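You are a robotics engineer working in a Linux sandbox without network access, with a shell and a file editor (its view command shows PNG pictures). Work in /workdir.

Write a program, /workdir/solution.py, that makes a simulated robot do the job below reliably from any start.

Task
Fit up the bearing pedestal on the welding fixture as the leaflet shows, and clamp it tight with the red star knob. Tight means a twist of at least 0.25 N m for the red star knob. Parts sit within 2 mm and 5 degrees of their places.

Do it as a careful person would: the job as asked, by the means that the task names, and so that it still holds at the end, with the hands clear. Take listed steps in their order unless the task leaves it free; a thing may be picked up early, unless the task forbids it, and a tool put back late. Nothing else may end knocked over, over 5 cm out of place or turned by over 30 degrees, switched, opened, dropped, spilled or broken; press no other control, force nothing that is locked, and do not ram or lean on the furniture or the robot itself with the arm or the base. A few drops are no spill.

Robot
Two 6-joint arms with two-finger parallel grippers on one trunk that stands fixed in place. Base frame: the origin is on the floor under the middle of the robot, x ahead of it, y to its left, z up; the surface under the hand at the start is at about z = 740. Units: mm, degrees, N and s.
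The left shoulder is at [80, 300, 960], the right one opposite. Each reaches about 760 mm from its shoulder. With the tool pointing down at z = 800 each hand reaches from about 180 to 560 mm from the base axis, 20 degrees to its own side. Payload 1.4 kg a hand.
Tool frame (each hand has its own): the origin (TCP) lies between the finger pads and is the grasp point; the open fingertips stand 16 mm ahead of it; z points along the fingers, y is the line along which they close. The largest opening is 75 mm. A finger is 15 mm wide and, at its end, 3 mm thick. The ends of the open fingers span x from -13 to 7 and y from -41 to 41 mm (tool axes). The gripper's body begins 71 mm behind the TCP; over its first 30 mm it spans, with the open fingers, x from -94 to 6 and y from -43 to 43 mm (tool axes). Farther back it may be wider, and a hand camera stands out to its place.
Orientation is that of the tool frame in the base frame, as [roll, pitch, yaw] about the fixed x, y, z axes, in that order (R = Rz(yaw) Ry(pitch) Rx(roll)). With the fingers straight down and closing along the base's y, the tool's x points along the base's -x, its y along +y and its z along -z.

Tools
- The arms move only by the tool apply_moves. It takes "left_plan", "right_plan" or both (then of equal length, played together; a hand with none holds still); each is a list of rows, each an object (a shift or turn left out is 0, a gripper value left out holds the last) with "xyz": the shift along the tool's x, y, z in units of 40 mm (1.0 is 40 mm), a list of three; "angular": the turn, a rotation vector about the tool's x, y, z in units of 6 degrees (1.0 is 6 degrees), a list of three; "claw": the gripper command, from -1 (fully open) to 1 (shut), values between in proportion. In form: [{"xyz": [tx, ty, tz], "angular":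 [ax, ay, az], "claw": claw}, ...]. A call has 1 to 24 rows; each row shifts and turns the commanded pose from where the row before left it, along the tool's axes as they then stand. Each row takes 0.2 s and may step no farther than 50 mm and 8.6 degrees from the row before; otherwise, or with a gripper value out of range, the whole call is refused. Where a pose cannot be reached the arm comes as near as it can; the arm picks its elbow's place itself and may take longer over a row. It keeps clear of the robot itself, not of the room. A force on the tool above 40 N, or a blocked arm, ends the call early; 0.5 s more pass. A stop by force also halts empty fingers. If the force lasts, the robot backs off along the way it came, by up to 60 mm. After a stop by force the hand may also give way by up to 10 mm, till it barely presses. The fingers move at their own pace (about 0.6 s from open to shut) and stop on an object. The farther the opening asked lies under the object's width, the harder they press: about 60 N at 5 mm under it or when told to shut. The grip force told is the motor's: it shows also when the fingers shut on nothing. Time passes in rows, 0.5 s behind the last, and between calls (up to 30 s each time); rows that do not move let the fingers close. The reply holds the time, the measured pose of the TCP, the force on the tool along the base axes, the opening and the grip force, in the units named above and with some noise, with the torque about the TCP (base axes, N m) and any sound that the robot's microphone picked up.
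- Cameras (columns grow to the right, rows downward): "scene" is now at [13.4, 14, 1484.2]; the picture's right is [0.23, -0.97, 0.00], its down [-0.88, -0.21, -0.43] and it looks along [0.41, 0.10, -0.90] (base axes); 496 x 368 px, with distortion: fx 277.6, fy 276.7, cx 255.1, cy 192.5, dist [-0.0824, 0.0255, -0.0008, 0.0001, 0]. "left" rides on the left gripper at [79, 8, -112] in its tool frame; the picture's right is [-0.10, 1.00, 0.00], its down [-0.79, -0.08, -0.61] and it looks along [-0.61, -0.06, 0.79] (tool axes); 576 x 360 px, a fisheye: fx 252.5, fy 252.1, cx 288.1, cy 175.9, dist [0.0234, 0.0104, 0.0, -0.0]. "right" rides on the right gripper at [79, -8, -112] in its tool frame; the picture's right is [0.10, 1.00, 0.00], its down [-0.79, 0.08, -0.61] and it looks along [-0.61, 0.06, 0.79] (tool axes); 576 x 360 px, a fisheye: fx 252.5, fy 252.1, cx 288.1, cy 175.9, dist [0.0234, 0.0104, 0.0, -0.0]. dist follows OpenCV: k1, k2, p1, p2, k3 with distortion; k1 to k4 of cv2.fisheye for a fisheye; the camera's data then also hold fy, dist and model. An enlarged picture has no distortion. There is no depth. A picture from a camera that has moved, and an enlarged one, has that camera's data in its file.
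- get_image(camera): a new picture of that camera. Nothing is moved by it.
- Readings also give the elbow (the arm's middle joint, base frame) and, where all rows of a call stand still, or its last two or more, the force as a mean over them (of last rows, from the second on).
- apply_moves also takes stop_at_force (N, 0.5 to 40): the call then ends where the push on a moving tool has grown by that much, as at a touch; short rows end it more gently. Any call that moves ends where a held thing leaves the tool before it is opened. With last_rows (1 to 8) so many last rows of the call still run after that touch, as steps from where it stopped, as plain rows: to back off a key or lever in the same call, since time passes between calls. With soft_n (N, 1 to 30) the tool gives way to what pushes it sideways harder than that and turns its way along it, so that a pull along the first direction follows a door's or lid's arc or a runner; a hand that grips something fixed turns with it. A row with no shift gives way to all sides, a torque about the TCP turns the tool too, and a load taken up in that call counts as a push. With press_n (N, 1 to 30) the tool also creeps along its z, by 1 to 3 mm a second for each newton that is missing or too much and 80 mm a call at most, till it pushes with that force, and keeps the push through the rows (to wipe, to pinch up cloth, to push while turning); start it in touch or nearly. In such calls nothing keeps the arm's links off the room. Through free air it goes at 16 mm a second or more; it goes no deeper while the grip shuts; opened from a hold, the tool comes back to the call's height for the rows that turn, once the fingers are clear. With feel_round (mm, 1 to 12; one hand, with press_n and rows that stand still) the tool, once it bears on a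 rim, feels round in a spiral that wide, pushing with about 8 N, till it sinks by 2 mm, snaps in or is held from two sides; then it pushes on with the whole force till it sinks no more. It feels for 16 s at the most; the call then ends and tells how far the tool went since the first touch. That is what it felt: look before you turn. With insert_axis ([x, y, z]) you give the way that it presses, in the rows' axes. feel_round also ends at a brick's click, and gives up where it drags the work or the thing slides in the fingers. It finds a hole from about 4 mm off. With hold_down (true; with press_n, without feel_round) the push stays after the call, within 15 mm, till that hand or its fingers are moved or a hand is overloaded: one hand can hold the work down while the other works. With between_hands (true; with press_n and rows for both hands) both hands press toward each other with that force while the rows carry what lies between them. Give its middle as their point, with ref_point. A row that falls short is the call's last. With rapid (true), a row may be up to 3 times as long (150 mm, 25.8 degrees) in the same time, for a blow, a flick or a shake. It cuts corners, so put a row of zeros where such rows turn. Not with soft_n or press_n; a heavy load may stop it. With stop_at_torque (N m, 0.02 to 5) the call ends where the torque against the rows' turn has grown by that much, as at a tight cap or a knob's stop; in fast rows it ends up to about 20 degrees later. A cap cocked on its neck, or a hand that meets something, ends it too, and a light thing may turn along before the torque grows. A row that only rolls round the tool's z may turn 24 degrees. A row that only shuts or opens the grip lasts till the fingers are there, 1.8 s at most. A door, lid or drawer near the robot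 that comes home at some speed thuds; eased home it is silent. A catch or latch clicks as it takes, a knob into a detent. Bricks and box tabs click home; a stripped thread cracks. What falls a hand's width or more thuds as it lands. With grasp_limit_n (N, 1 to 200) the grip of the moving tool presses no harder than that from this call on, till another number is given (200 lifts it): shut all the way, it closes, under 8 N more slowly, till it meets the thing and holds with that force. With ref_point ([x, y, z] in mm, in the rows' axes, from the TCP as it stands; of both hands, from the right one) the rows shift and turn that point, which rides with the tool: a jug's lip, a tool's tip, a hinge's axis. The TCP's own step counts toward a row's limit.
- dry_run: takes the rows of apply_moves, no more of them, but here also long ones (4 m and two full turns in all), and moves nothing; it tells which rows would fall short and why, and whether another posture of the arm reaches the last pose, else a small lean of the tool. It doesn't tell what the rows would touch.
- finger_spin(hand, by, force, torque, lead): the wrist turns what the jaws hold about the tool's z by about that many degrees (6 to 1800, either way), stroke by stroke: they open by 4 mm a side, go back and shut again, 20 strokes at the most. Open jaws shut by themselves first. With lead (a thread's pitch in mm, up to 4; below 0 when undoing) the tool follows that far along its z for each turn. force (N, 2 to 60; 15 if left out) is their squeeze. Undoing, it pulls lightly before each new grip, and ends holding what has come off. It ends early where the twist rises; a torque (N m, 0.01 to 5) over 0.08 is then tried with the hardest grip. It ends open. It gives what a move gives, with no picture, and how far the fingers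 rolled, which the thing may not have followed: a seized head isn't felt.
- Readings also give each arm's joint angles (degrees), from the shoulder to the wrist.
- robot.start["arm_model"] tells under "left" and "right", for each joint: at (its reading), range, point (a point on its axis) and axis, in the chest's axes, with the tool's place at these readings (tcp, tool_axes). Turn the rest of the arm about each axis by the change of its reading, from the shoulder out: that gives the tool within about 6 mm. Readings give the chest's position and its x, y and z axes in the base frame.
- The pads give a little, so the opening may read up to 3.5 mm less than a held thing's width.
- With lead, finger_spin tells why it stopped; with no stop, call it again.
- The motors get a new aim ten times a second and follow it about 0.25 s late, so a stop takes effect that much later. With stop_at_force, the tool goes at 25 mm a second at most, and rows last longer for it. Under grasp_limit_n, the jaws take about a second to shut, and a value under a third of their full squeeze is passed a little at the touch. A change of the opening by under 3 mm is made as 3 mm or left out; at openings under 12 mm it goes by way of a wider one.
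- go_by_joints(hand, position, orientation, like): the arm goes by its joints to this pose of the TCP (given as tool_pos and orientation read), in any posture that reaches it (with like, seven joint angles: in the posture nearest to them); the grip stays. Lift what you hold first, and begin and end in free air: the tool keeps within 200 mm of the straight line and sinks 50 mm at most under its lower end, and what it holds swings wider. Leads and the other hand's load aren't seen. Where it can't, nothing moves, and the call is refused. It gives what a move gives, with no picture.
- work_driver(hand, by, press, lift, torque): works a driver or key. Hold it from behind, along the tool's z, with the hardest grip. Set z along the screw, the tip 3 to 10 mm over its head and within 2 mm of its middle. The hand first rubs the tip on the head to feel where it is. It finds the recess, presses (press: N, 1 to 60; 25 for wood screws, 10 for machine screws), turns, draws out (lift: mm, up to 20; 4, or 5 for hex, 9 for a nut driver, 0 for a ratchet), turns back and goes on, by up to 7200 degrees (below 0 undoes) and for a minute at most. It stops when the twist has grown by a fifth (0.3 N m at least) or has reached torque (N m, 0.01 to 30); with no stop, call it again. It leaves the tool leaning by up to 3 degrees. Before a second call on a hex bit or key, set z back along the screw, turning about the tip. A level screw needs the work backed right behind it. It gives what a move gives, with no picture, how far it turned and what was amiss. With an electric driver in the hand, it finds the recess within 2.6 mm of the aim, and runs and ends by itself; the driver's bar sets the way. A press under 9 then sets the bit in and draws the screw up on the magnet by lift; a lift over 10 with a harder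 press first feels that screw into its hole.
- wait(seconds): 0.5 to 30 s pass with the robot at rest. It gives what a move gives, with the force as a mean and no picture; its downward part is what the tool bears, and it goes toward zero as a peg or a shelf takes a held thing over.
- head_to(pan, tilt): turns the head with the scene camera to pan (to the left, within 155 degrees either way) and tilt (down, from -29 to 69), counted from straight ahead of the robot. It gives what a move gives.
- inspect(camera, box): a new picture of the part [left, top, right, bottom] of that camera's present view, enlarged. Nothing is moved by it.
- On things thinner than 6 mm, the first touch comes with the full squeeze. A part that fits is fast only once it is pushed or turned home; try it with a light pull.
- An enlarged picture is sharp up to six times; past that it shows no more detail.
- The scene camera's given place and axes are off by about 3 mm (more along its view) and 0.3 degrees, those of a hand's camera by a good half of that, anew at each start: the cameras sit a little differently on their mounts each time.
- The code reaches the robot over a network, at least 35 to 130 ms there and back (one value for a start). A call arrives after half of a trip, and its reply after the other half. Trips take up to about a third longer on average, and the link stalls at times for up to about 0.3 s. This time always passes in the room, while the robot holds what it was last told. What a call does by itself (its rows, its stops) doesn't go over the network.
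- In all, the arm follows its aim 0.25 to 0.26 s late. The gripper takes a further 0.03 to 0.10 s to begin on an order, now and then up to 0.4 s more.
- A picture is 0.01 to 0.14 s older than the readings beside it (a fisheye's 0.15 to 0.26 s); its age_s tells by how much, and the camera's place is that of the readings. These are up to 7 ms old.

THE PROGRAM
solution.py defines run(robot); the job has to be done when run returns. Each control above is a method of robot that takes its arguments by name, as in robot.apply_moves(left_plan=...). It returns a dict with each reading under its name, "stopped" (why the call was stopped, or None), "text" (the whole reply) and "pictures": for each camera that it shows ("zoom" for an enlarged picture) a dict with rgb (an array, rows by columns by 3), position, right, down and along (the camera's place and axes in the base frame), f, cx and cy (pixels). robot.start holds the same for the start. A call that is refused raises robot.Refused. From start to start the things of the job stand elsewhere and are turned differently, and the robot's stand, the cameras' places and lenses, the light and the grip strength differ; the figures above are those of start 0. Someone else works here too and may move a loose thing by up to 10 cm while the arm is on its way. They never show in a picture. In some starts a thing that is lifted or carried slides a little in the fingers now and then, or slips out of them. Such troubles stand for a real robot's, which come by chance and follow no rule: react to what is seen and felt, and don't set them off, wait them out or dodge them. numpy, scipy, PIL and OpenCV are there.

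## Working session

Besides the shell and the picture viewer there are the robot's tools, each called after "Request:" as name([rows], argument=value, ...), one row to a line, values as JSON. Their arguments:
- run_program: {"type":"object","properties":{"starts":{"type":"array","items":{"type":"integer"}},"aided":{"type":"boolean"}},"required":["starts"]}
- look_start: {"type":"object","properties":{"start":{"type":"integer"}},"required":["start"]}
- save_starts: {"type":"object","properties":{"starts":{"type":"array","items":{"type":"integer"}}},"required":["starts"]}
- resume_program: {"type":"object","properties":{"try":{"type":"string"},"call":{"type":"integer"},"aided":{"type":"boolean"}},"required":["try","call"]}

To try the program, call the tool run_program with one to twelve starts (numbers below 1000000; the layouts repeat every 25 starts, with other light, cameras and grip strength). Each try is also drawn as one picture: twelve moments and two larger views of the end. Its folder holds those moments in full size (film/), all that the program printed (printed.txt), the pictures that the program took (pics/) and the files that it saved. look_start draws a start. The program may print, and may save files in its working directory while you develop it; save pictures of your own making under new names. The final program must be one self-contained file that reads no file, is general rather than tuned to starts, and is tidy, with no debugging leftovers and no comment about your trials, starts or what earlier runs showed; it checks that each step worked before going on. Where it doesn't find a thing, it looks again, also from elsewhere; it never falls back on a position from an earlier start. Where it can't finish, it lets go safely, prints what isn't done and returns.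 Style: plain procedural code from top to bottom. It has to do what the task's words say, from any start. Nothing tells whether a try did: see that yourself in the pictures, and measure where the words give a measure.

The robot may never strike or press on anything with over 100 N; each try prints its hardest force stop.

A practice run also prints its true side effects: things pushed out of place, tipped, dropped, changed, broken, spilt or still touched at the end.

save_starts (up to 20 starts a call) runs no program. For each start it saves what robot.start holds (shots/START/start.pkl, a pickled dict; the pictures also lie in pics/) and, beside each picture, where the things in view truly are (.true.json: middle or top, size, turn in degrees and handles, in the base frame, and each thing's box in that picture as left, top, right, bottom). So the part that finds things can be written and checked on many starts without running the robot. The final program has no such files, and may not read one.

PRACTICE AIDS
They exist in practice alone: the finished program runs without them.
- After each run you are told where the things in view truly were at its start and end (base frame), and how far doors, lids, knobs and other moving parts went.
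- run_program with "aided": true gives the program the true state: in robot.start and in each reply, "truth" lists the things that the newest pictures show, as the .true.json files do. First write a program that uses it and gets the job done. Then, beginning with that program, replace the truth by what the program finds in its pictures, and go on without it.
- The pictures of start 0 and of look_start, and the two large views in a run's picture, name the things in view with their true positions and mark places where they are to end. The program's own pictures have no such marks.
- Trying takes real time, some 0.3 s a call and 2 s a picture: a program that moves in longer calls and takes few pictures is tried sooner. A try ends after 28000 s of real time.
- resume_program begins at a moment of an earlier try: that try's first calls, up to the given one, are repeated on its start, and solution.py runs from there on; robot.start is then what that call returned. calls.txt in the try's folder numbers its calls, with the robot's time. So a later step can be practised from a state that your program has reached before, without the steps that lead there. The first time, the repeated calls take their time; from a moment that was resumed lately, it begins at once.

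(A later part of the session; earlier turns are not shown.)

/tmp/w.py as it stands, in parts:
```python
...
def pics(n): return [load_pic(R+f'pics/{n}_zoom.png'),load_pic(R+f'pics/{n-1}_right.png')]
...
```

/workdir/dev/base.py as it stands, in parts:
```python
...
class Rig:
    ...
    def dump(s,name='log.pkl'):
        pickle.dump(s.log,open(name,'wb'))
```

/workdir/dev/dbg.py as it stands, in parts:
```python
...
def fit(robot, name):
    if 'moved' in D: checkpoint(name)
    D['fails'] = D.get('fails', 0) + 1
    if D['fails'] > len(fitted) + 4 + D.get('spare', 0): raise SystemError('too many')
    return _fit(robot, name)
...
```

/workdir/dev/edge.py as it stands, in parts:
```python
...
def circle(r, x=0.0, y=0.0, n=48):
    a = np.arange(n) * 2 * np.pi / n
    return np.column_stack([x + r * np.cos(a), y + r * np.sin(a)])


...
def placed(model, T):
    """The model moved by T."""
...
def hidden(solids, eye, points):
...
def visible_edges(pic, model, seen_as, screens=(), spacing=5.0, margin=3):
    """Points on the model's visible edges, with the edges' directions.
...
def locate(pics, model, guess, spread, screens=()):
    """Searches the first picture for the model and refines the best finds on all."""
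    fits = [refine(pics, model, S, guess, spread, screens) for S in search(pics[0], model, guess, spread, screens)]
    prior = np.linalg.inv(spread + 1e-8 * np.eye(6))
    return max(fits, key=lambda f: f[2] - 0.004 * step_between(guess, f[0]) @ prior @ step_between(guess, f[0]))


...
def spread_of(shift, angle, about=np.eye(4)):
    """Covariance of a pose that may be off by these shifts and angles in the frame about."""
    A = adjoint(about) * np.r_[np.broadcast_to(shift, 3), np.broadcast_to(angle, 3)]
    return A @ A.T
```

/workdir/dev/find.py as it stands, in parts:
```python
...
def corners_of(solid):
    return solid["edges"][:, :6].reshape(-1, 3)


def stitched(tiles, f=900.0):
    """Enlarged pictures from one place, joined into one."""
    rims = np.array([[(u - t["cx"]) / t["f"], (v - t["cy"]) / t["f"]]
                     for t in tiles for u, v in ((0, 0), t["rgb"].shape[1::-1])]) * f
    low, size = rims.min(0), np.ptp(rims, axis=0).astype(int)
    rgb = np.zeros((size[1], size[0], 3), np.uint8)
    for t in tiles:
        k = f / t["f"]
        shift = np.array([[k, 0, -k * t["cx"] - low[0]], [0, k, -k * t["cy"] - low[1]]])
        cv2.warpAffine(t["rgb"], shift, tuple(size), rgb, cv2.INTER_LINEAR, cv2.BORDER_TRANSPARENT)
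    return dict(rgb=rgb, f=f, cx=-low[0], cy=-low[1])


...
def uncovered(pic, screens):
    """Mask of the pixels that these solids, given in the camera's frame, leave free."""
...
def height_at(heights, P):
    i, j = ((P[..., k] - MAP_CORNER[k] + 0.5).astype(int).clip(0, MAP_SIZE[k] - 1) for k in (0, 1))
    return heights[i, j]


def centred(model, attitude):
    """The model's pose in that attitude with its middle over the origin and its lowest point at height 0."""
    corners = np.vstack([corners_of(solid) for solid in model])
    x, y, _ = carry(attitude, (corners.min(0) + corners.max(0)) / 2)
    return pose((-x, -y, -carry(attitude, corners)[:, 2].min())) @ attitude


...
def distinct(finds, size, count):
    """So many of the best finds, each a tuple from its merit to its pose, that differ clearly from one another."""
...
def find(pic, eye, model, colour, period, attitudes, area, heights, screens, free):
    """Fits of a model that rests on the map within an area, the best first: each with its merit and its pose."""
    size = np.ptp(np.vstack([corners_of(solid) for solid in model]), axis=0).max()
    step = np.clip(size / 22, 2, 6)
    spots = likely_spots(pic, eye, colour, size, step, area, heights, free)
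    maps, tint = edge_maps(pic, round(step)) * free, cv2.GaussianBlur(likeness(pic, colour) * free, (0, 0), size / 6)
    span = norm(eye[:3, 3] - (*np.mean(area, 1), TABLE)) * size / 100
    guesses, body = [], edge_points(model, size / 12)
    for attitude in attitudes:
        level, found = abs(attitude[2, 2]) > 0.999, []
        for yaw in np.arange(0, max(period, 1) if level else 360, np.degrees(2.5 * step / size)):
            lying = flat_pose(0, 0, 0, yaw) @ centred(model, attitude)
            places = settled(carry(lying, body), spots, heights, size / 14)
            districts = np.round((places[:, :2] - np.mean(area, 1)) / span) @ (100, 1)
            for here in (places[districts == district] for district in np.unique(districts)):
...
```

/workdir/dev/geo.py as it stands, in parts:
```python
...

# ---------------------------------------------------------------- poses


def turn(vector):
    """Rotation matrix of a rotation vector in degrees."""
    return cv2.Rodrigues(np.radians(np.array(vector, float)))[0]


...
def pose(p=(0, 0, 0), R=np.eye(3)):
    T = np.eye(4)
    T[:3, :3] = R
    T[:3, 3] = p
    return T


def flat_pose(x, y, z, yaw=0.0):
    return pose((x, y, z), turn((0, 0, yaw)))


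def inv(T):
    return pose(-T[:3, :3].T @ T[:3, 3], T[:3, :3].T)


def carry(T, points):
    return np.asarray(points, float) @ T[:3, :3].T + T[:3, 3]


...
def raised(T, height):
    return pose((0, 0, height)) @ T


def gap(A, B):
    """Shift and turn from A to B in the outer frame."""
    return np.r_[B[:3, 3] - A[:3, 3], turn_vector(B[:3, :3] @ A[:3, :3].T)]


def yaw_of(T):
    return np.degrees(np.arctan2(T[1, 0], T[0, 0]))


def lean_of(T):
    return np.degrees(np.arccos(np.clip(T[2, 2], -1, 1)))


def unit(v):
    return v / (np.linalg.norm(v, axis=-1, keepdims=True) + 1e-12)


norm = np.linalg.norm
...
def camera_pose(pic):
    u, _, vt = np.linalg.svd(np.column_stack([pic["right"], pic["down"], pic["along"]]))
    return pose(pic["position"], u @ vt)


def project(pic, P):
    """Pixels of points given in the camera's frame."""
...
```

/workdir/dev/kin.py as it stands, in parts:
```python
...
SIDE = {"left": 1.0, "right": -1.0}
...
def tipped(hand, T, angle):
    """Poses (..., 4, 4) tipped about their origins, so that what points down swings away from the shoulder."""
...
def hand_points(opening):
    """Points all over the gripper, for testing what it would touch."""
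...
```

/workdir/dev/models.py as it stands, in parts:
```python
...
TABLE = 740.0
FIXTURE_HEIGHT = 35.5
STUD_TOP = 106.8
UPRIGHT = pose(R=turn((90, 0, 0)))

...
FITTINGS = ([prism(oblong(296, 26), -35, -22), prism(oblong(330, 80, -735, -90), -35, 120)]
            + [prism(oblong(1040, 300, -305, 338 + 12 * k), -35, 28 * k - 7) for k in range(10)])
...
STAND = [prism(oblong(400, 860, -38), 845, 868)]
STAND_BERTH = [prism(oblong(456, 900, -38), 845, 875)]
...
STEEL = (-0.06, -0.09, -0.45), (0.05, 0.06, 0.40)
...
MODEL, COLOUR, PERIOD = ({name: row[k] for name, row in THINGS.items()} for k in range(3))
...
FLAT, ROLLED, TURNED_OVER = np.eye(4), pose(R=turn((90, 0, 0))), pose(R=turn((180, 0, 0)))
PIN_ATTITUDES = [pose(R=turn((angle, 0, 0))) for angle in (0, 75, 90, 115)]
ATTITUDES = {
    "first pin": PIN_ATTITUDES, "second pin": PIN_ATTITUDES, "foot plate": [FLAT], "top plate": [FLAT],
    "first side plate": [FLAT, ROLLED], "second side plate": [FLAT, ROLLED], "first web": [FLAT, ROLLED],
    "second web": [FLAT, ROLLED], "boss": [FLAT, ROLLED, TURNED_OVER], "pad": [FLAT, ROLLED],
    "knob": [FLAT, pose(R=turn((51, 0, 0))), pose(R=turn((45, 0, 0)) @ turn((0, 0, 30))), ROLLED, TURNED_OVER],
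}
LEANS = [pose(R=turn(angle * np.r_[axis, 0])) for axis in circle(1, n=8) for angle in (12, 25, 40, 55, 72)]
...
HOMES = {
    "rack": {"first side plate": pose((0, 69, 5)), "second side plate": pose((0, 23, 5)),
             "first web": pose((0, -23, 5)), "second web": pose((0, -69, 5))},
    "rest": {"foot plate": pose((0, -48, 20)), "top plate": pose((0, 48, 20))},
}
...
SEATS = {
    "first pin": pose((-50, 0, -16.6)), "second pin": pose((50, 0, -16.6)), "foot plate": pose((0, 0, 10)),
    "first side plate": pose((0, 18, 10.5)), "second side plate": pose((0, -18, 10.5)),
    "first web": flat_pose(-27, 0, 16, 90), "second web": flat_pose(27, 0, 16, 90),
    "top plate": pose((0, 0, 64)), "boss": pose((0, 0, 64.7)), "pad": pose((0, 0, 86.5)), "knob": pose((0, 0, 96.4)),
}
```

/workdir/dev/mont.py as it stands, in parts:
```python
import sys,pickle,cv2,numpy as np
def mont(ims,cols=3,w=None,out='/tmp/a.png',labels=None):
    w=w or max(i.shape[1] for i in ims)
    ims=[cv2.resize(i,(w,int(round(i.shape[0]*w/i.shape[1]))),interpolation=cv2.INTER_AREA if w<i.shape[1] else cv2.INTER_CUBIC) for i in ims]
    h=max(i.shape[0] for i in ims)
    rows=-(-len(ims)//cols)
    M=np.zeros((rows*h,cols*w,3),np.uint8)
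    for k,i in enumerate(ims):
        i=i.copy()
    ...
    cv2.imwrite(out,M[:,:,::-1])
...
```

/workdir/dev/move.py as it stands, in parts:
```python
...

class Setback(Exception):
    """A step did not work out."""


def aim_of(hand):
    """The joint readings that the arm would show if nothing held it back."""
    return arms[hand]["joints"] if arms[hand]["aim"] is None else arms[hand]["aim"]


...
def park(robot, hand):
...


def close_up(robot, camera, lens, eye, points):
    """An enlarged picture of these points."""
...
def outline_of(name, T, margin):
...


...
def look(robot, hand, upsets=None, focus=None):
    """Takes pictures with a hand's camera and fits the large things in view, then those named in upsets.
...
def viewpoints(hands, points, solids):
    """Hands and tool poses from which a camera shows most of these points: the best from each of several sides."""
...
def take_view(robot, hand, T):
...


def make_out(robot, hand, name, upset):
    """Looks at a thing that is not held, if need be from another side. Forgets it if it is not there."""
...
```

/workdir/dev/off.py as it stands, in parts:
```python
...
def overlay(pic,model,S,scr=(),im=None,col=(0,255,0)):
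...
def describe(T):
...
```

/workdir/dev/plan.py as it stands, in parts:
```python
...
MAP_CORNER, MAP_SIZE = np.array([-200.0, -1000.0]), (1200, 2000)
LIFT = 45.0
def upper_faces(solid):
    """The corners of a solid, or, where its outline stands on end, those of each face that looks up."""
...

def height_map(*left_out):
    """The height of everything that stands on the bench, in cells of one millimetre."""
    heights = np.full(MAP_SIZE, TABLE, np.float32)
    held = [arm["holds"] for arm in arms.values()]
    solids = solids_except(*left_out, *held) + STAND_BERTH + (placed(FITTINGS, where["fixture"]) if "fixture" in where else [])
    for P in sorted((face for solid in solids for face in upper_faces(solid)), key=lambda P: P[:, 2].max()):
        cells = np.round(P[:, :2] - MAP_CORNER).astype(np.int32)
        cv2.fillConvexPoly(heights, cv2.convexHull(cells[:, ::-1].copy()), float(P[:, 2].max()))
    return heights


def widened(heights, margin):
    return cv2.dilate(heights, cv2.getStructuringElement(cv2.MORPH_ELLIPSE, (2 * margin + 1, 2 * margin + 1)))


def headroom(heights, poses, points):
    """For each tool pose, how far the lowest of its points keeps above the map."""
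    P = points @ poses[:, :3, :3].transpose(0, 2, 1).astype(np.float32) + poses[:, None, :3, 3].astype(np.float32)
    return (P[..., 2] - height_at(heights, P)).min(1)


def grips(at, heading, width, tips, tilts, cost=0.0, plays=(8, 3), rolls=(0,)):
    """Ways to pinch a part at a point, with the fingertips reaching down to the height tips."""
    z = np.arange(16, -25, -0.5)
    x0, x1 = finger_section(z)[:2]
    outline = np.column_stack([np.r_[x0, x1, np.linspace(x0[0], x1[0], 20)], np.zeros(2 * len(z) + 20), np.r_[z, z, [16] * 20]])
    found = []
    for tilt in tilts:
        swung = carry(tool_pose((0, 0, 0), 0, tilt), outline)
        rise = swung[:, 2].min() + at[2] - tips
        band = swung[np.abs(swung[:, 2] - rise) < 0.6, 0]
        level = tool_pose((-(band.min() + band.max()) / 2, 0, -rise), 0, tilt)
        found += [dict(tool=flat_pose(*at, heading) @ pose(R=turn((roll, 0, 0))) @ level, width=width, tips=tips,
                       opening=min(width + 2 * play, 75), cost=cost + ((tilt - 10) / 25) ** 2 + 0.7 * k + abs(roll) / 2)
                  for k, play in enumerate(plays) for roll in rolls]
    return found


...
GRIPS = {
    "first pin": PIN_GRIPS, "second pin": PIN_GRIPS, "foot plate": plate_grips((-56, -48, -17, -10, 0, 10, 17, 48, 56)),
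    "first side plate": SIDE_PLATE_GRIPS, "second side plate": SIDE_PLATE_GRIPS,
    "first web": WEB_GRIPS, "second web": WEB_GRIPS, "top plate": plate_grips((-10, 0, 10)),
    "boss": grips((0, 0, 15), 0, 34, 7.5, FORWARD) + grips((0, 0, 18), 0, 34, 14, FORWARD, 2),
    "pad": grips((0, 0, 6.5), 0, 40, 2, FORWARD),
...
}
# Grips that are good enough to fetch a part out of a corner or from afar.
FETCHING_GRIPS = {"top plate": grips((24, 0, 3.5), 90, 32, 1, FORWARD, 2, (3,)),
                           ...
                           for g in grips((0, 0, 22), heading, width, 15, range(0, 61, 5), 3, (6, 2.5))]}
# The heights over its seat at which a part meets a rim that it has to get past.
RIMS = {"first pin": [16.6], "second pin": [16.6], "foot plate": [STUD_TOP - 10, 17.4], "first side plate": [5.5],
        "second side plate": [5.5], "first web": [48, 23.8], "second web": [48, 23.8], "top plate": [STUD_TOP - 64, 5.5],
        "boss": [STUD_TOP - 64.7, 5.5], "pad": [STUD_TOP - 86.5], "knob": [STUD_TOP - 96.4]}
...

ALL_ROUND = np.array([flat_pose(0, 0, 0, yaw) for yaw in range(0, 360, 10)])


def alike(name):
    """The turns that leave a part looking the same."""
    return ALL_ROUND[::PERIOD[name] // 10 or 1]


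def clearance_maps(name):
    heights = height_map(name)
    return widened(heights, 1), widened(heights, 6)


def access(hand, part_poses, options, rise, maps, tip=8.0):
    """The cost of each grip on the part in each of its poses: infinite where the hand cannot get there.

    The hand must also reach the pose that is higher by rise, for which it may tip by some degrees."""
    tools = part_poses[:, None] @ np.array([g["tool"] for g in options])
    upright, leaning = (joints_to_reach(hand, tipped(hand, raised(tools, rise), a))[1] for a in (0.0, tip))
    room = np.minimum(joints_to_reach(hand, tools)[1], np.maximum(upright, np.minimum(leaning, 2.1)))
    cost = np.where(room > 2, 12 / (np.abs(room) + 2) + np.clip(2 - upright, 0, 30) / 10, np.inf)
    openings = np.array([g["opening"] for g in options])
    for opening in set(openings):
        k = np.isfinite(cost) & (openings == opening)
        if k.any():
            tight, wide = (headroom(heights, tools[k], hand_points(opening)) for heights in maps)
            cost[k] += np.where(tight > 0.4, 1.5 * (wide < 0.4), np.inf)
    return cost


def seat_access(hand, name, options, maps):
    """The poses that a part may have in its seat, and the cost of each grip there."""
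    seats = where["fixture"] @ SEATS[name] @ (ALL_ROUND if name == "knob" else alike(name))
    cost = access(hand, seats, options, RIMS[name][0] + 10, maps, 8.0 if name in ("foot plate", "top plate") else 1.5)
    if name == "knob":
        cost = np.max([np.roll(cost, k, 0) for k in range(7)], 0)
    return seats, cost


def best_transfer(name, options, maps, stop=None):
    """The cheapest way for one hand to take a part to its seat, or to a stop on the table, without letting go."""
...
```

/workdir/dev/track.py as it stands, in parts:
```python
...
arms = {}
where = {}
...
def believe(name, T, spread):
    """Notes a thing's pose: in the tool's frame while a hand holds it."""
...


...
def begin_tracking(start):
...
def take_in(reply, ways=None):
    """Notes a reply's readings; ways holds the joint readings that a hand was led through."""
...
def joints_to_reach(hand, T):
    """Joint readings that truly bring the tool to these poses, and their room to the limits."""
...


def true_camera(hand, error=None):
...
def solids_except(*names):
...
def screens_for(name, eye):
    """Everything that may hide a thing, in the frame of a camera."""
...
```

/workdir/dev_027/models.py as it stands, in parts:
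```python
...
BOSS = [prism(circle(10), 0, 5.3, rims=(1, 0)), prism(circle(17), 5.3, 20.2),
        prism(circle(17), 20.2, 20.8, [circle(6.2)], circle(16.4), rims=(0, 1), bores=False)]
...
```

View /tmp/a.png

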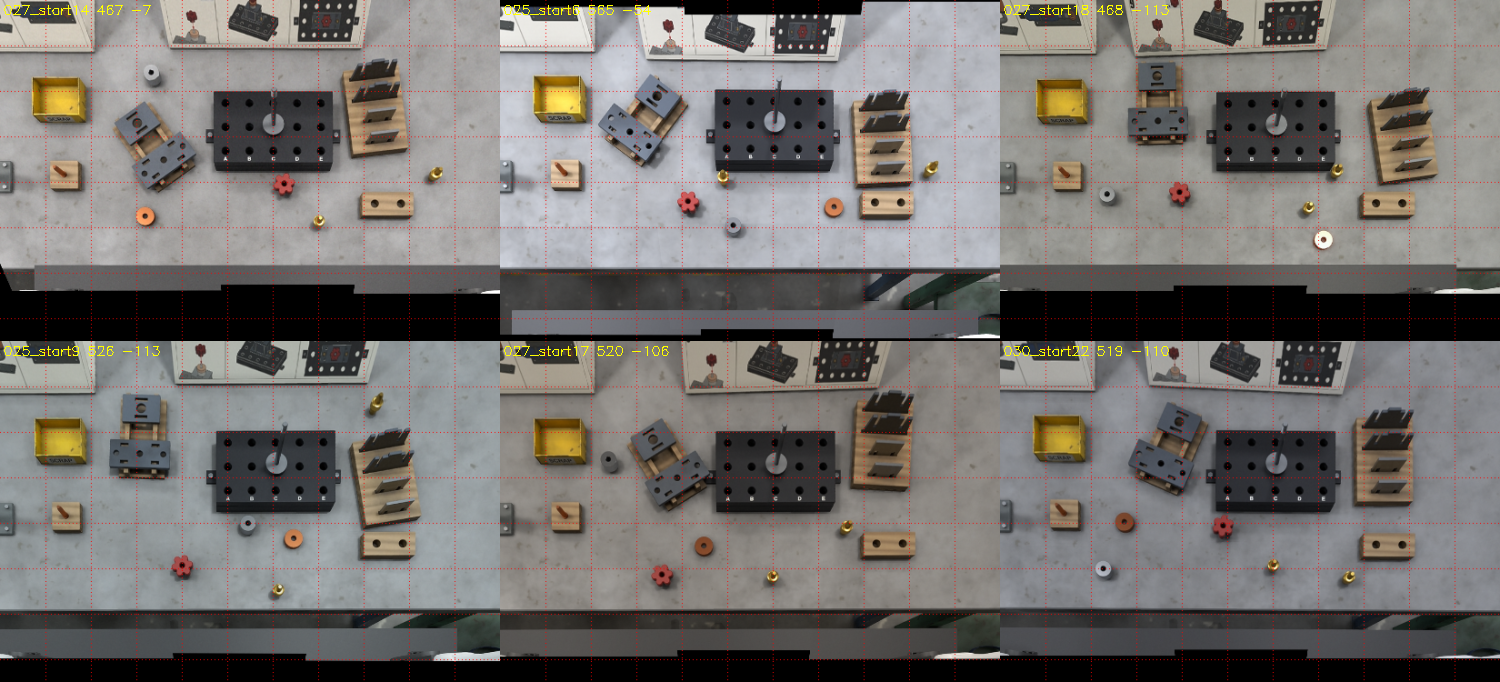

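```bash
cd /workdir/dev && python3 - <<'P'
p='models.py';s=open(p).read()
s=s.replace('for angle in (0, 75, 90, 115)]','for angle in (0, 75, 90)]')
s=s.replace('''STUD_TOP = 106.8
''','''STUD_TOP = 106.8
''')
open(p,'w').write(s)

p='plan.py';s=open(p).read()
a=s.index('def height_map');b=s.index('def widened')
s=s[:a]+'''def relief(solids):
    """The height of these solids and the table, in cells of one millimetre."""
    heights = np.full(MAP_SIZE, TABLE, np.float32)
    for P in sorted((face for solid in solids for face in upper_faces(solid)), key=lambda P: P[:, 2].max()):
        cells = np.round(P[:, :2] - MAP_CORNER).astype(np.int32)
        cv2.fillConvexPoly(heights, cv2.convexHull(cells[:, ::-1].copy()), float(P[:, 2].max()))
    return heights


def height_map(*left_out):
    """The height of everything that a hand has to keep clear of."""
    held = [arm["holds"] for arm in arms.values()]
    fittings = placed(FITTINGS, where["fixture"]) if "fixture" in where else []
    return relief(solids_except(*left_out, *held) + STAND_BERTH + fittings)


'''+s[b:]
a=s.index('def headroom');b=s.index('def grips')
s=s[:a]+'''def headroom(heights, poses, points):
    """For each tool pose, how far the lowest of its points keeps above the map."""
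    room = []
    for T in np.array_split(poses.astype(np.float32), len(poses) // 500 + 1):
        P = points @ T[:, :3, :3].transpose(0, 2, 1) + T[:, None, :3, 3]
        room.append((P[..., 2] - height_at(heights, P)).min(1))
    return np.concatenate(room)


'''+s[b:]
s=s.replace('width=width, tips=tips,\n','width=width,\n')
a=s.index('# Grips that are good enough');b=s.index('# The heights over its seat')
s=s[:a]+'''
# Where a part can be pinched, however it lies: a point, the line along which the fingers close,
# the part's width there, and the play that the open fingers get.
X, Y, Z = np.eye(3)
PIN_PINCHES = [((0, 0, 22), X, 24, 7)]
SIDE_PLATE_PINCHES = ([((0, 0, 46), X, 47, 1.5), ((0, 0, 32.2), Z, 53.5, 6)]
                      + [((x, 0, z), Y, 6, 6) for x, z in ((0, 48), (0, 16), (36, 14), (-36, 14), (36, 44), (-36, 44))])
WEB_PINCHES = ([((0, 0, 36), X, 58, 6), ((0, 0, 14), X, 58, 6), ((0, 0, 24), Z, 48, 6)]
               + [((x, 0, z), Y, 6, 6) for x, z in ((0, 38), (0, 10), (20, 36), (-20, 36))])
PINCHES = {
    "first pin": PIN_PINCHES, "second pin": PIN_PINCHES,
    "foot plate": ([((x, 0, 3), Y, 58, 6) for x in (-52, -12, 12, 52)]
                   + [((x, y, 3), Z, 6, 6) for x in (-52, 0, 52) for y in (-20, 20)]),
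    "first side plate": SIDE_PLATE_PINCHES, "second side plate": SIDE_PLATE_PINCHES,
    "first web": WEB_PINCHES, "second web": WEB_PINCHES,
    "top plate": ([((x, 0, 3), Y, 58, 6) for x in (-25, 0, 25)] + [((x, 0, 3), X, 32, 3) for x in (-24, 24)]
                  + [((x, y, 3), Z, 6, 6) for x in (-28, 28) for y in (-18, 18)]),
    "boss": [((0, 0, 14), X, 34, 7), ((0, 0, 14), X, 34, 2.5)],
    "pad": [((0, 0, 5), X, 40, 7), ((0, 0, 5), X, 40, 2.5), ((13, 0, 5), X, 14, 3)],
    "knob": [((0, 0, 20), turn((0, 0, 30 * k)) @ X, 42 if k % 2 else 46.6, play) for k in range(6) for play in (7, 2.5)],
}


def loose_grips(name, T):
    """Grips on a part that lies as in the pose T, to which the fingers can come straight down."""
    up, found = T[2, :3], []
    for at, line, width, play in PINCHES[name]:
        if abs(line @ up) < 0.4:
            x = unit(np.cross(line, up))
            frame = pose(at, np.column_stack([x, line, np.cross(x, line)]))
            for heading, (depth, cost) in itertools.product((0, 180), ((8, 2), (4.5, 2.5), (2.0, 3.5), (0.5, 5))):
                choice = grips((0, 0, 0), heading, width, -depth, (-40, -35, -25, -10, 5, 20, 35, 45, 50, 55),
                               cost + 3 / play, (play,))
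                found += [dict(g, tool=frame @ g["tool"]) for g in choice]
    return [g for g in found if not hidden(MODEL[name], 1e4 * up, carry(g["tool"], hand_points(g["opening"]))).any()]


'''+s[b:]
a=s.index('ALL_ROUND = ')
s=s[:a].rstrip()+'''

ALL_ROUND = np.array([flat_pose(0, 0, 0, yaw) for yaw in range(0, 360, 10)])
# Tool poses at which something went wrong.
balked = []


def alike(name):
    """The turns that leave a part looking the same."""
    return ALL_ROUND[::PERIOD[name] // 10 or 1]


def nearest_turn(name, T, to):
    """Of the ways in which a part fits into the place T, the one nearest to another pose."""
    return min(T @ (ALL_ROUND if name == "knob" else alike(name)), key=lambda U: norm(gap(U, to)))


def clearance_maps(name):
    heights = height_map(name)
    return widened(heights, 1), widened(heights, 6)


def access(hand, part_poses, options, rise, maps, tip=8.0):
    """The cost of each grip on the part in each of its poses: infinite where the hand cannot get there.

    The hand must also reach the pose that is higher by rise, for which it may tip by some degrees."""
    held = np.array([g["tool"] for g in options])
    slant, upward = (part_poses[:, 2, :3] @ held[:, :3, k].T for k in (1, 2))
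    i, j = np.nonzero((np.abs(slant) < 0.41) & (upward < -0.45))
    tools = part_poses[i] @ held[j]
    upright, leaning = (joints_to_reach(hand, tipped(hand, raised(tools, rise), a))[1] for a in (0.0, tip))
    room = np.minimum(joints_to_reach(hand, tools)[1], np.maximum(upright, np.minimum(leaning, 2.1)))
    cost = np.where(room > 2, 12 / (np.abs(room) + 2) + np.clip(2 - upright, 0, 30) / 10 + 20 * slant[i, j] ** 2, np.inf)
    for T in balked:
        cost += 3 * (norm(tools[:, :3] - T[:3], axis=1) @ (3, 3, 3, 0.03) < 2)
    openings = np.array([g["opening"] for g in options])[j]
    for opening, (heights, fine) in itertools.product(set(openings), zip(maps, (np.inf, 1.5))):
        k = np.isfinite(cost) & (openings == opening)
        cost[k] += np.where(headroom(heights, tools[k], hand_points(opening)) > 0.4, 0, fine)
    costs = np.full(slant.shape, np.inf)
    costs[i, j] = cost
    return costs


def seat_access(hand, name, options, maps):
    """The poses that a part may have in its seat, and the cost of each grip there."""
    seats = where["fixture"] @ SEATS[name] @ (ALL_ROUND if name == "knob" else alike(name))
    cost = access(hand, seats, options, RIMS[name][0] + 10, maps, 8.0 if name in ("foot plate", "top plate") else 1.5)
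    if name == "knob":
        cost = np.max([np.roll(cost, k, 0) for k in range(7)], 0)
    return seats, cost + 4.0 * (np.arange(len(options)) >= len(GRIPS[name]))


def best_transfer(name, options, maps, stop=None):
    """The cheapest way for one hand to take a part to its seat, or to a stop on the way, without letting go."""
    best = dict(cost=np.inf)
    turns = alike(name)
    for hand in SIDE:
        take = access(hand, where[name] @ turns, options, LIFT, maps)
        if stop is None:
            targets, put = seat_access(hand, name, options, maps)
        else:
            targets, put = stop, access(hand, stop, options, LIFT, maps)
        total = take.min(0) + put.min(0) + [g["cost"] for g in options]
        k = total.argmin()
        if total[k] < best["cost"]:
            turned = turns[take[:, k].argmin()]
            best = dict(options[k], cost=total[k], hand=hand, tool=turned @ options[k]["tool"],
                        target=targets[put[:, k].argmin()] @ inv(turned), direct=stop is None)
    return best


def home_of(name):
    """A plate's own place in its holder, in a list that is empty for other parts."""
    return [where[holder] @ HOMES[holder][name] for holder in HOMES if name in HOMES[holder] and holder in where]


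def bare_spots(name, heights):
    """Places on the table, well spread, where there is most room for a part."""
    radius = size_of(MODEL[name]) * 0.6
    room = cv2.distanceTransform((heights <= TABLE).astype(np.uint8), cv2.DIST_L2, 5)
    spots = carry(where["fixture"], [(x, y, 0) for x in range(-420, 421, 10) for y in np.arange(radius - 270, 150 - radius, 10)])
    spots = spots[(height_at(room, spots) > radius + 10) & (spots[:, 0] > 250) & (spots[:, 0] < 580)]
    chosen = []
    for spot in spots[np.argsort(np.abs(spots[:, 1]) / 20 - height_at(room, spots)), :2]:
        if len(chosen) < 14 and all(norm(spot - other) > 70 for other in chosen):
            chosen.append(spot)
    return chosen


def stops_for(name, heights):
    """The places where a part can be set down on its way: for each the poses that look alike, and a fee."""
    stops, spots = [(home @ alike(name), 2.0) for home in home_of(name)], bare_spots(name, heights)
    for attitude in ATTITUDES[name][name in HOMES["rack"]:]:
        level = abs(attitude[2, 2]) > 0.999
        lying = centred(MODEL[name], attitude) @ alike(name)
        lying = lying[np.abs(lying[:, 2, 0]) < 0.01] if PERIOD[name] != 60 or level else lying[::3]
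        stops += [(flat_pose(*spot, TABLE, yaw) @ lying, 2.0 if level else 4.0)
                  for spot in spots for yaw in range(0, max(PERIOD[name], 1) if level else 360, 20)]
    return stops


def plan_transfer(name):
    """How to take a part to its seat, or else to the first of some stops where it gets turned or changes hands."""
    maps = clearance_maps(name)
    best = best_transfer(name, GRIPS[name], maps)
    if best["cost"] < 9:
        return best
    own = loose_grips(name, where[name])
    lean = lean_of(where[name])
    options = GRIPS[name] + own + [g for attitude in ATTITUDES[name] if lean > 10 for g in loose_grips(name, attitude)]
    stops, fees = zip(*stops_for(name, maps[0]))
    firsts, base = np.cumsum([0, *map(len, stops)])[:-1], np.array([g["cost"] for g in options])
    here = np.array([access(hand, where[name] @ alike(name), options, LIFT, maps).min(0) for hand in SIDE])
    there = np.array([np.minimum.reduceat(access(hand, np.vstack(stops), options, LIFT, maps), firsts) for hand in SIDE])
    onward = np.array([seat_access(hand, name, options, maps)[1].min(0) for hand in SIDE])
    for _ in range(4):
        to_go = fees + (there + (base + onward)[:, None]).min((0, 2))
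        onward = np.minimum(onward, (there + to_go[:, None]).min(1))
    total = to_go + (there + (base + here)[:, None]).min((0, 2))
    best = best_transfer(name, options, maps)
    return best_transfer(name, options, maps, stops[total.argmin()]) if total.min() < best["cost"] else best


def resting_place(hand):
    """Where a hand can set down what it holds, if need be from a finger's length above the table."""
    name = arms[hand]["holds"]
    maps = clearance_maps(name)
    stops = stops_for(name, maps[0])
    poses, fees = np.vstack([stop for stop, _ in stops]), np.concatenate([[fee] * len(stop) for stop, fee in stops])
    grip = dict(arms[hand]["grip"], tool=inv(where[name]))
    cost = fees + np.minimum(*(access(hand, raised(poses, h), [grip], 20, maps)[:, 0] + h for h in (1, 15)))
    if not np.isfinite(cost.min()):
        raise Setback(f"there is no place to set the {name} down")
    return poses[cost.argmin()]
'''
open(p,'w').write(s)

p='find.py';s=open(p).read()
s=s.replace('''def stitched(''','''def size_of(model):
    return np.ptp(np.vstack([corners_of(solid) for solid in model]), axis=0).max()


def stitched(''')
s=s.replace("    size = np.ptp(np.vstack([corners_of(solid) for solid in model]), axis=0).max()\n","    size = size_of(model)\n")
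s=s.replace("TABLE)) * size / 100","TABLE)) * min(size / 60, 1)")
open(p,'w').write(s)

p='move.py';s=open(p).read()
a=s.index('class Setback');b=s.index('def aim_of')
s=s[:a]+s[b:]
open(p,'w').write(s)
p='geo.py';s=open(p).read()
s=s.replace('''# ---------------------------------------------------------------- poses
''','''
class Setback(Exception):
    """A step did not work out."""


# ---------------------------------------------------------------- poses
''')
open(p,'w').write(s)
P
cat > /tmp/t.py <<'P'
exec(open('/workdir/dev/off.py').read())
def first_cp(i):
    fs=[f for f in glob.glob('/workdir/runs/0[2-9]*_start*/cp_*.pkl') if int(f.split('start')[1].split('/')[0])%25==i and int(f.split('/')[3][:3])>=24]
    return min(fs,key=lambda f:int(f.split('_')[-1][:-4])) if fs else None
def setup(i):
    import os
    f=f'/tmp/lay_{i}.pkl'
    begin_tracking(pickle.load(open('/workdir/shots/0/start.pkl','rb')));where.update(pickle.load(open(f,'rb')))
    arms['right']['error'][:12]=[-14,0,0,0,0,-.5,0,0,0,-2.6,-2.7,-4]
    arms['left']['error'][:12]=[4,0,-5,0,-1,0,0,0,0,.9,.5,0]
def route(n):
    out=''
    for k in range(5):
        p=plan_transfer(n)
        if not np.isfinite(p['cost']): return out+n+' FAIL; '
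        out+=f"{''.join(w[0] for w in n.split()) if ' ' in n else n}:{p['hand'][0]}{describe(where[n]@p['tool'])[1]},{describe(p['target']@p['tool'])[1]}/{p['cost']:.0f}{'' if p['direct'] else 'w%d>>%d'%(p['width'],lean_of(p['target']))} "
        if p['direct']: return out
        where[n]=p['target']
    return out+'LOOP '
if __name__=='__main__':
  for i in map(int,sys.argv[1:]):
    setup(i);out='';t0=time.time()
    for n in SEATS:
        if n not in where: out+=n+' ?; ';continue
        r=route(n)
        if '>>' in r or 'FAIL' in r or int(r.split('/')[1])>4: out+=r
        where[n]=where['fixture']@SEATS[n]
    print(i,where['fixture'][:2,3],round(time.time()-t0),out,flush=True)
P
cat > seek.py <<'P'
# ---------------------------------------------------------------- looking for things

AREA = ((180, 760), (-680, 560))


def survey(robot, pan=0):
    """A sharp picture of the whole work area from the head, and the camera's pose."""
    for hand in SIDE:
        park(robot, hand)
    take_in(robot.head_to(pan=pan, tilt=58))
    lens = robot.get_image(camera="scene")["pictures"]["scene"]
    eye = camera_pose(lens)
    tiles = [close_up(robot, "scene", lens, eye, [(x + a, y + b, TABLE) for a in (-155, 155) for b in (-225, 225)])
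             for x in (330, 590) for y in (360, -50, -460)]
    return stitched(tiles), eye


def find_in_survey(name, model, attitudes, pic, eye, heights):
    screens = placed(solids_except() + STAND, inv(eye))
    return find(pic, eye, model, COLOUR[name], PERIOD[name], attitudes, AREA, heights, screens, uncovered(pic, screens))


def spot(name, pic, eye):
    """Looks for a thing that stands on the table and notes where it is, with the plates that wait in it."""
    waiting = HOMES.get(name, {})
    model = MODEL[name] + [solid for part, home in waiting.items() for solid in placed(MODEL[part], home)]
    fits = find_in_survey(name, model, [FLAT], pic, eye, relief([]))
    say('spot', name, [round(m, 2) for m, _ in fits[:3]], fits and np.r_[fits[0][1][:3, 3], yaw_of(fits[0][1])])
    if fits and fits[0][0] > 0.72:
        T = fits[0][1]
        if name == "fixture":
            believe(name, flat_pose(*T[:2, 3], TABLE + FIXTURE_HEIGHT, yaw_of(T) % 180 - 180), np.zeros((6, 6)))
        else:
            believe(name, flat_pose(*T[:2, 3], TABLE, yaw_of(T)), spread_of((3, 3, 0.4), (0.1, 0.1, 1.5)))
        for part, home in waiting.items():
            believe(part, where[name] @ home, spread_of((3, 3, 0.4), (2.5 if name == "rack" else 0.1, 0.1, 1.5)))


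def find_everything(robot):
    """Finds the things from the head, which turns a little to look again for any of the large ones."""
    for pan in (0, -12, 12):
        pic, eye = survey(robot, pan)
        for name in ("fixture", "rack", "rest", "pin holder", "tip holder", "tray", "knob", "pad", "first pin", "second pin", "boss"):
            if name not in where:
                spot(name, pic, eye)
        if all(name in where for name in ("fixture", "rack", "rest")):
            break
    if "fixture" not in where:
        raise Setback("the fixture is nowhere to be seen")


def middle_of(name, T):
    return outline_of(name, T, 0).mean(0)


def ground():
    """What a fallen part may have come to rest on."""
    return cv2.erode(relief(solids_except()), np.ones((3, 3)))


def weigh(name, guesses, pics, eye, screens):
    """Fits a part from each guess. Gives the length of edge that speaks for each fit, its share and its pose."""
    fits = []
    twins = [middle_of(other, where[other]) for other in where if MODEL[other] is MODEL[name]]
    for T in guesses:
        spread = spread_of((1.5, 1.5, 2), 4, pose(middle_of(name, FLAT), T[:3, :3].T))
        seen_as, _, share = locate(pics, MODEL[name], inv(eye) @ T, spread, screens)
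        length = len(visible_edges(pics[0], MODEL[name], seen_as, screens)[0]) * 5 * norm(seen_as[:3, 3]) / pics[0]["f"]
        if length > 2 * size_of(MODEL[name]) and all(norm(middle_of(name, eye @ seen_as) - twin) > 10 for twin in twins):
            fits.append((length * (share - 0.3), share, eye @ seen_as))
    return fits


def examine(robot, hand, name, spot):
    """Searches a hand camera's view round a spot for a part that may lie anyhow, and makes sure of it in close-ups."""
    look(robot, hand)
    pic, eye = robot.get_image(camera=hand)["pictures"][hand], true_camera(hand)
    screens, size = screens_for(name, eye), size_of(MODEL[name])
    attitudes = ATTITUDES[name] + [lean @ ATTITUDES[name][-1] for lean in LEANS if COLOUR[name] == STEEL]
    fits = find(pic, eye, MODEL[name], COLOUR[name], PERIOD[name], attitudes, spot[:2, None] + (-100, 100), ground(),
                screens, np.ones(pic["rgb"].shape[:2], np.uint8))
    usual = home_of(name) + [raised(where["fixture"] @ SEATS[name], height) for height in (0, *RIMS[name])]
    guesses = [T for merit, T in fits[:12] if merit > 0.4] + [T for T in usual if norm(T[:2, 3] - spot[:2]) < 70]
    fits = []
    while guesses and max([share for _, share, _ in fits], default=0) < 0.7:
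        near = [norm(middle_of(name, T)[:2] - middle_of(name, guesses[0])[:2]) < size / 2 for T in guesses]
        group, guesses = list(itertools.compress(guesses, near)), list(itertools.compress(guesses, np.logical_not(near)))
        zoom = close_up(robot, hand, pic, eye, np.vstack([outline_of(name, T, 6) for T in group]))
        fits += weigh(name, group, [zoom, pic], eye, screens)
    say('EXAMINE', name, spot, [(round(e), round(s, 2), round(lean_of(T)), middle_of(name, T).round().tolist()) for e, s, T in distinct(fits, size, 4)])
    fits = [fit for fit in fits if fit[1] > 0.58]
    if not fits:
        return False
    T = max(fits, key=lambda fit: fit[0])[2]
    if PERIOD[name] == 0 and lean_of(T) > 8:
        T = T @ flat_pose(0, 0, 0, np.degrees(np.arctan2(-T[2, 0], T[2, 1])))
    believe(name, T, spread_of(2.0, 2.0))
    return make_out(robot, hand, name, None)


def spots_to_search(robot, name):
    """Where to look for a lost part, and from how many sides: where it last was, where the head sees its like, all over."""
    if name in last_seen:
        yield last_seen[name], 2
    pic, eye = survey(robot)
    hints = [middle_of(name, T) for merit, T in find_in_survey(name, MODEL[name], ATTITUDES[name], pic, eye, ground())
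             if merit > 0.5]
    for k, hint in enumerate(hints[:8]):
        if all(norm(hint - earlier) > 60 for earlier in hints[:k]):
            yield hint, 2
    origin = last_seen.get(name, where["fixture"][:3, 3])
    yield origin, 5
    grid = carry(where["fixture"], [(x, y, 0) for x in range(-480, 481, 160) for y in (-200, -40, 120)])
    for place in sorted(grid, key=lambda place: norm(place - origin)):
        yield place, 1


def seek(robot, name):
    """Looks for a part with the hands' cameras till it is found."""
    for spot, sides in spots_to_search(robot, name):
        ring = np.vstack([circle(radius, *spot[:2], 12) for radius in (20, 60)])
        ring = np.column_stack([ring, height_at(ground(), ring) + 8])
        for hand, T in viewpoints(list(SIDE), ring, solids_except())[:sides]:
            take_view(robot, hand, T)
            if examine(robot, hand, name, spot):
                return
    raise Setback(f"the {name} is nowhere to be seen")
P
cat > /tmp/s.py <<'P'
exec(open('/workdir/dev/off.py').read())
out=[]
def say(*a): out.append(f"{''.join(w[0] for w in a[1].split()) if ' ' in a[1] else a[1][:3]} {a[2][0] if a[2] else 0}"+(f"/{a[2][1]}" if len(a[2])>1 and a[1] in ('pad','boss','knob','second pin') else ''))
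ds=sorted(set(f.rsplit('/',1)[0] for f in glob.glob('/workdir/runs/0[23]*/survey_*.pkl')))
for d in ds[int(sys.argv[1])::2]:
    f=sorted(glob.glob(d+'/survey_*.pkl'),key=lambda f:int(f.split('_')[-1][:-4]))[0]
    pic,eye,w=pickle.load(open(f,'rb'))
    if w: continue
    where.clear(); out.clear(); t=time.time()
    for name in ("fixture", "rack", "rest", "pin holder", "tip holder", "tray", "knob", "pad", "first pin", "second pin", "boss"): spot(name,pic,eye)
    old=[np.array(l.split('[')[2].split(']')[0].split()[:2],float) for l in open(d+'/printed.txt') if '] spot' in l and 'None' not in l][:11]
    diff=[n for n in where if n not in HOMES['rack'] and n not in HOMES['rest'] and old and min(norm(where[n][:2,3]-o) for o in old)>2.5]
    i=int(d.split('start')[1])%25
    pickle.dump(dict(where),open(f'/tmp/lay_{i}.pkl','wb'))
    print(d[-11:],' '.join(out),diff,round(time.time()-t),flush=True)
P
cd /workdir; (OMP_NUM_THREADS=1 python3 /tmp/s.py 0 > /tmp/s0.txt 2>&1 &) ; OMP_NUM_THREADS=1 timeout 560 python3 /tmp/s.py 1 > /tmp/s1.txt 2>&1; cat /tmp/s0.txt /tmp/s1.txt
```

```text
/024_start1 fix 1.09 rac 1.06 res 1.01 ph 1.09 th 1.08 tra 0.82 kno 0.91/0.88 pad 1.05/0.42 fp 1.0 sp 0.99/0.31 bos 0.78/0.56 ['boss'] 16
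/024_start4 fix 1.09 rac 1.04 res 1.01 ph 1.11 th 1.07 tra 0.86 kno 0.86/0.85 pad 1.07/0.6 fp 1.06 sp 1.0/0.49 bos 1.07/0.63 [] 15
/024_start7 fix 1.1 rac 1.09 res 0.97 ph 1.09 th 1.08 tra 0.93 kno 0.86/0.86 pad 1.08/0.33 fp 0.95 sp 0.91/0.49 bos 0.75/0.57 ['boss'] 16
025_start10 fix 1.1 rac 1.04 res 0.97 ph 1.12 th 1.1 tra 0.87 kno 0.88/0.85 pad 1.11/0.26 fp 1.09 sp 1.0/0.25 bos 0.83/0.65 ['boss'] 15
025_start13 fix 1.11 rac 1.08 res 0.97 ph 1.13 th 1.07 tra 0.82 kno 0.92/0.86 pad 1.15/0.48 fp 1.06 sp 0.9/0.39 bos 0.81/0.61 ['boss'] 15
025_start29 fix 1.05 rac 1.05 res 0.96 ph 1.11 th 1.04 tra 1.05 kno 0.84/0.83 pad 1.04/0.57 fp 1.03 sp 1.0/0.45 bos 1.06/0.65 [] 15
/025_start7 fix 1.09 rac 1.09 res 0.98 ph 1.02 th 1.1 tra 0.97 kno 0.91/0.86 pad 1.08/0.37 fp 0.96 sp 1.02/0.45 bos 0.77/0.66 ['boss'] 15
027_start12 fix 1.07 rac 1.01 res 0.99 ph 0.95 th 1.08 tra 0.87 kno 0.94/0.89 pad 1.12/0.59 fp 1.06 sp 1.01/0.4 bos 0.79/0.58 ['boss'] 14
027_start16 fix 1.11 rac 1.07 res 0.98 ph 1.14 th 1.07 tra 0.82 kno 0.89/0.88 pad 1.14/0.52 fp 0.98 sp 0.97/0.57 bos 0.83/0.65 ['boss'] 14
027_start18 fix 1.12 rac 1.09 res 1.02 ph 1.14 th 1.08 tra 0.79 kno 0.89/0.71 pad 1.03/0.58 fp 1.02 sp 0.94/0.46 bos 0.74/0.67 ['pad', 'boss'] 14
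027_start51 fix 1.13 rac 1.06 res 1.03 ph 1.14 th 1.07 tra 1.06 kno 0.93/0.91 pad 1.01/0.3 fp 1.0 sp 0.98/0.48 bos 0.84/0.61 [] 15
027_start55 fix 1.08 rac 1.07 res 1.03 ph 0.98 th 1.07 tra 0.88 kno 0.92/0.89 pad 1.02/0.61 fp 0.96 sp 1.01/0.68 bos 1.01/0.8 [] 15
028_start20 fix 1.09 rac 1.07 res 1.01 ph 1.0 th 1.07 tra 0.92 kno 0.85/0.55 pad 1.13/0.33 fp 1.0 sp 0.98/0.35 bos 0.77/0.69 ['boss'] 14
030_start21 fix 1.11 rac 1.09 res 1.01 ph 1.12 th 1.08 tra 0.84 kno 0.91/0.49 pad 1.15/0.58 fp 1.07 sp 0.6/0.44 bos 1.06/0.61 [] 15
030_start23 fix 1.09 rac 1.06 res 0.94 ph 1.1 th 1.09 tra 0.86 kno 0.86/0.59 pad 1.15/0.35 fp 0.99 sp 0.97/0.35 bos 0.79/0.61 ['boss'] 16
030_start26 fix 1.11 rac 1.06 res 1.04 ph 1.13 th 1.05 tra 0.99 kno 0.92/0.92 pad 0.99/0.43 fp 0.94 sp 0.98/0.42 bos 0.83/0.64 ['boss'] 14
030_start28 fix 1.11 rac 1.11 res 1.02 ph 1.13 th 1.1 tra 0.78 kno 0.89/0.54 pad 1.12/0.55 fp 0.97 sp 0.93/0.42 bos 1.04/0.74 [] 15
030_start35 fix 1.13 rac 1.05 res 0.93 ph 1.09 th 1.09 tra 0.79 kno 0.91/0.88 pad 1.12/0.38 fp 0.98 sp 1.01/0.31 bos 0.84/0.72 ['boss'] 15
/024_start3 fix 1.12 rac 1.1 res 1.04 ph 1.13 th 1.06 tra 0.82 kno 0.89/0.5 pad 1.12/0.54 fp 1.05 sp 0.94/0.45 bos 1.05/0.73 [] 16
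/024_start5 fix 1.1 rac 1.1 res 1.02 ph 1.03 th 1.07 tra 0.88 kno 0.91/0.89 pad 1.07/0.63 fp 0.93 sp 0.99/0.43 bos 1.06/0.79 [] 16
/024_start8 fix 1.05 rac 1.03 res 0.94 ph 1.02 th 1.09 tra 0.82 kno 0.92/0.91 pad 1.0/0.53 fp 0.89 sp 0.99/0.29 bos 0.79/0.68 ['boss'] 15
025_start11 fix 1.12 rac 1.06 res 0.96 ph 1.11 th 1.06 tra 0.83 kno 0.88/0.56 pad 1.12/0.62 fp 1.03 sp 0.64/0.47 bos 0.86/0.67 [] 17
025_start15 fix 1.1 rac 1.04 res 0.95 ph 1.06 th 1.1 tra 0.77 kno 0.88/0.79 pad 1.14/0.39 fp 1.02 sp 1.01/0.25 bos 0.7/0.68 ['tray'] 15
/025_start6 fix 1.12 rac 1.06 res 0.99 ph 0.98 th 1.07 tra 0.87 kno 0.86/0.47 pad 1.12/0.44 fp 1.07 sp 1.07/0.25 bos 0.68/0.53 [] 16
/025_start9 fix 1.12 rac 1.09 res 0.97 ph 1.14 th 1.07 tra 0.86 kno 0.89/0.81 pad 1.15/0.53 fp 1.05 sp 0.9/0.33 bos 1.1/0.69 [] 15
027_start14 fix 1.13 rac 1.08 res 1.0 ph 1.14 th 1.06 tra 0.83 kno 0.88/0.77 pad 1.15/0.61 fp 0.78 sp 0.99/0.46 bos 0.75/0.6 ['boss'] 15
027_start17 fix 1.1 rac 1.04 res 1.0 ph 1.04 th 1.08 tra 1.02 kno 0.88/0.57 pad 1.14/0.55 fp 0.85 sp 1.07/0.4 bos 1.06/0.62 [] 14
027_start19 fix 1.09 rac 1.1 res 0.99 ph 1.14 th 1.09 tra 0.93 kno 0.87/0.77 pad 1.13/0.56 fp 0.98 sp 0.47/0.37 bos 0.7/0.69 [] 16
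027_start54 fix 1.13 rac 1.05 res 1.02 ph 1.11 th 1.06 tra 0.84 kno 0.89/0.88 pad 1.1/0.51 fp 0.93 sp 1.0/0.53 bos 1.03/0.61 [] 15
027_start57 fix 1.11 rac 1.07 res 0.99 ph 1.11 th 1.12 tra 1.06 kno 0.87/0.83 pad 1.11/0.3 fp 0.97 sp 1.02/0.38 bos 0.77/0.67 ['boss'] 15
028_start21 fix 1.11 rac 1.1 res 1.0 ph 1.11 th 1.06 tra 0.83 kno 0.9/0.8 pad 1.14/0.54 fp 1.07 sp 0.62/0.46 bos 1.02/0.77 [] 15
030_start22 fix 1.08 rac 1.06 res 1.0 ph 1.09 th 1.07 tra 0.91 kno 0.92/0.86 pad 1.13/0.49 fp 1.0 sp 0.93/0.28 bos 0.77/0.66 ['boss'] 14
030_start24 fix 1.09 rac 1.06 res 1.0 ph 1.11 th 1.06 tra 0.83 kno 0.86/0.84 pad 1.04/0.5 fp 0.97 sp 0.82/0.45 bos 0.77/0.62 ['boss'] 17
030_start27 fix 1.01 rac 1.03 res 0.94 ph 1.03 th 1.08 tra 0.77 kno 0.87/0.85 pad 1.04/0.46 fp 0.91 sp 0.79/0.39 bos 0.84/0.63 ['boss'] 16
030_start33 fix 1.1 rac 1.04 res 0.97 ph 1.1 th 1.11 tra 0.83 kno 0.93/0.92 pad 1.02/0.39 fp 0.97 sp 1.03/0.51 bos 0.82/0.72 ['boss'] 16
030_start37 fix 1.1 rac 1.06 res 1.02 ph 1.05 th 1.05 tra 0.83 kno 0.94/0.93 pad 1.12/0.64 fp 0.91 sp 0.91/0.42 bos 0.77/0.68 ['boss'] 16
```

```bash
cd /workdir && cat > /tmp/b.py <<'P'
exec(open('/workdir/dev/off.py').read())
ims=[]
for d in ('024_start1','025_start10','025_start6','027_start14','027_start19'):
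    f=sorted(glob.glob(f'runs/{d}/survey_*.pkl'),key=lambda f:int(f.split('_')[-1][:-4]))[0]
    pic,eye,_=pickle.load(open(f,'rb'))
    l=[l for l in open(f'runs/{d}/printed.txt') if 'spot boss' in l][0];x,y=map(float,l.split('[')[2].split()[:2])
    where.clear();where.update(pickle.load(open(f'/tmp/lay_{int(d.split("start")[1])%25}.pkl','rb')));where.pop('boss',0)
    fits=find_in_survey('boss',BOSS,[FLAT],pic,eye,relief([]))
    print(d,l.strip(),[(round(m,2),T[:3,3].round(1).tolist()) for m,T in fits[:2]])
    u,v=project(pic,carry(inv(eye),(x,y,750))).astype(int)
    im=overlay(pic,BOSS,inv(eye)@fits[0][1])
    ims.append(im[max(v-40,0):v+40,u-40:u+40])
mont(ims,5,w=260)
P
python3 /tmp/b.py
```

```text
024_start1 [10] spot boss 1.0 [251.69 283.16 740.36   0.  ] [(np.float64(0.78), [681.9, 22.9, 739.9]), (np.float64(0.56), [727.2, -144.0, 739.7])]
025_start10 [10] spot boss 1.05 [304.07 201.04 739.82  -0.  ] [(np.float64(0.83), [747.7, 22.1, 739.9]), (np.float64(0.65), [719.6, -70.0, 740.4])]
025_start6 [10] spot boss 1.04 [361.66  33.56 739.93  -0.  ] [(np.float64(0.68), [742.8, -109.9, 740.2]), (np.float64(0.53), [444.5, 517.9, 739.7])]
027_start14 [10] spot boss 1.07 [593.42 254.54 739.88  -0.  ] [(np.float64(0.75), [698.6, -0.7, 739.6]), (np.float64(0.6), [729.1, 459.9, 739.7])]
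027_start19 [10] spot boss 0.98 [ 246.16 -146.55  740.      0.  ] [(np.float64(0.7), [677.9, -150.1, 740.0]), (np.float64(0.69), [397.4, 559.7, 740.2])]
```

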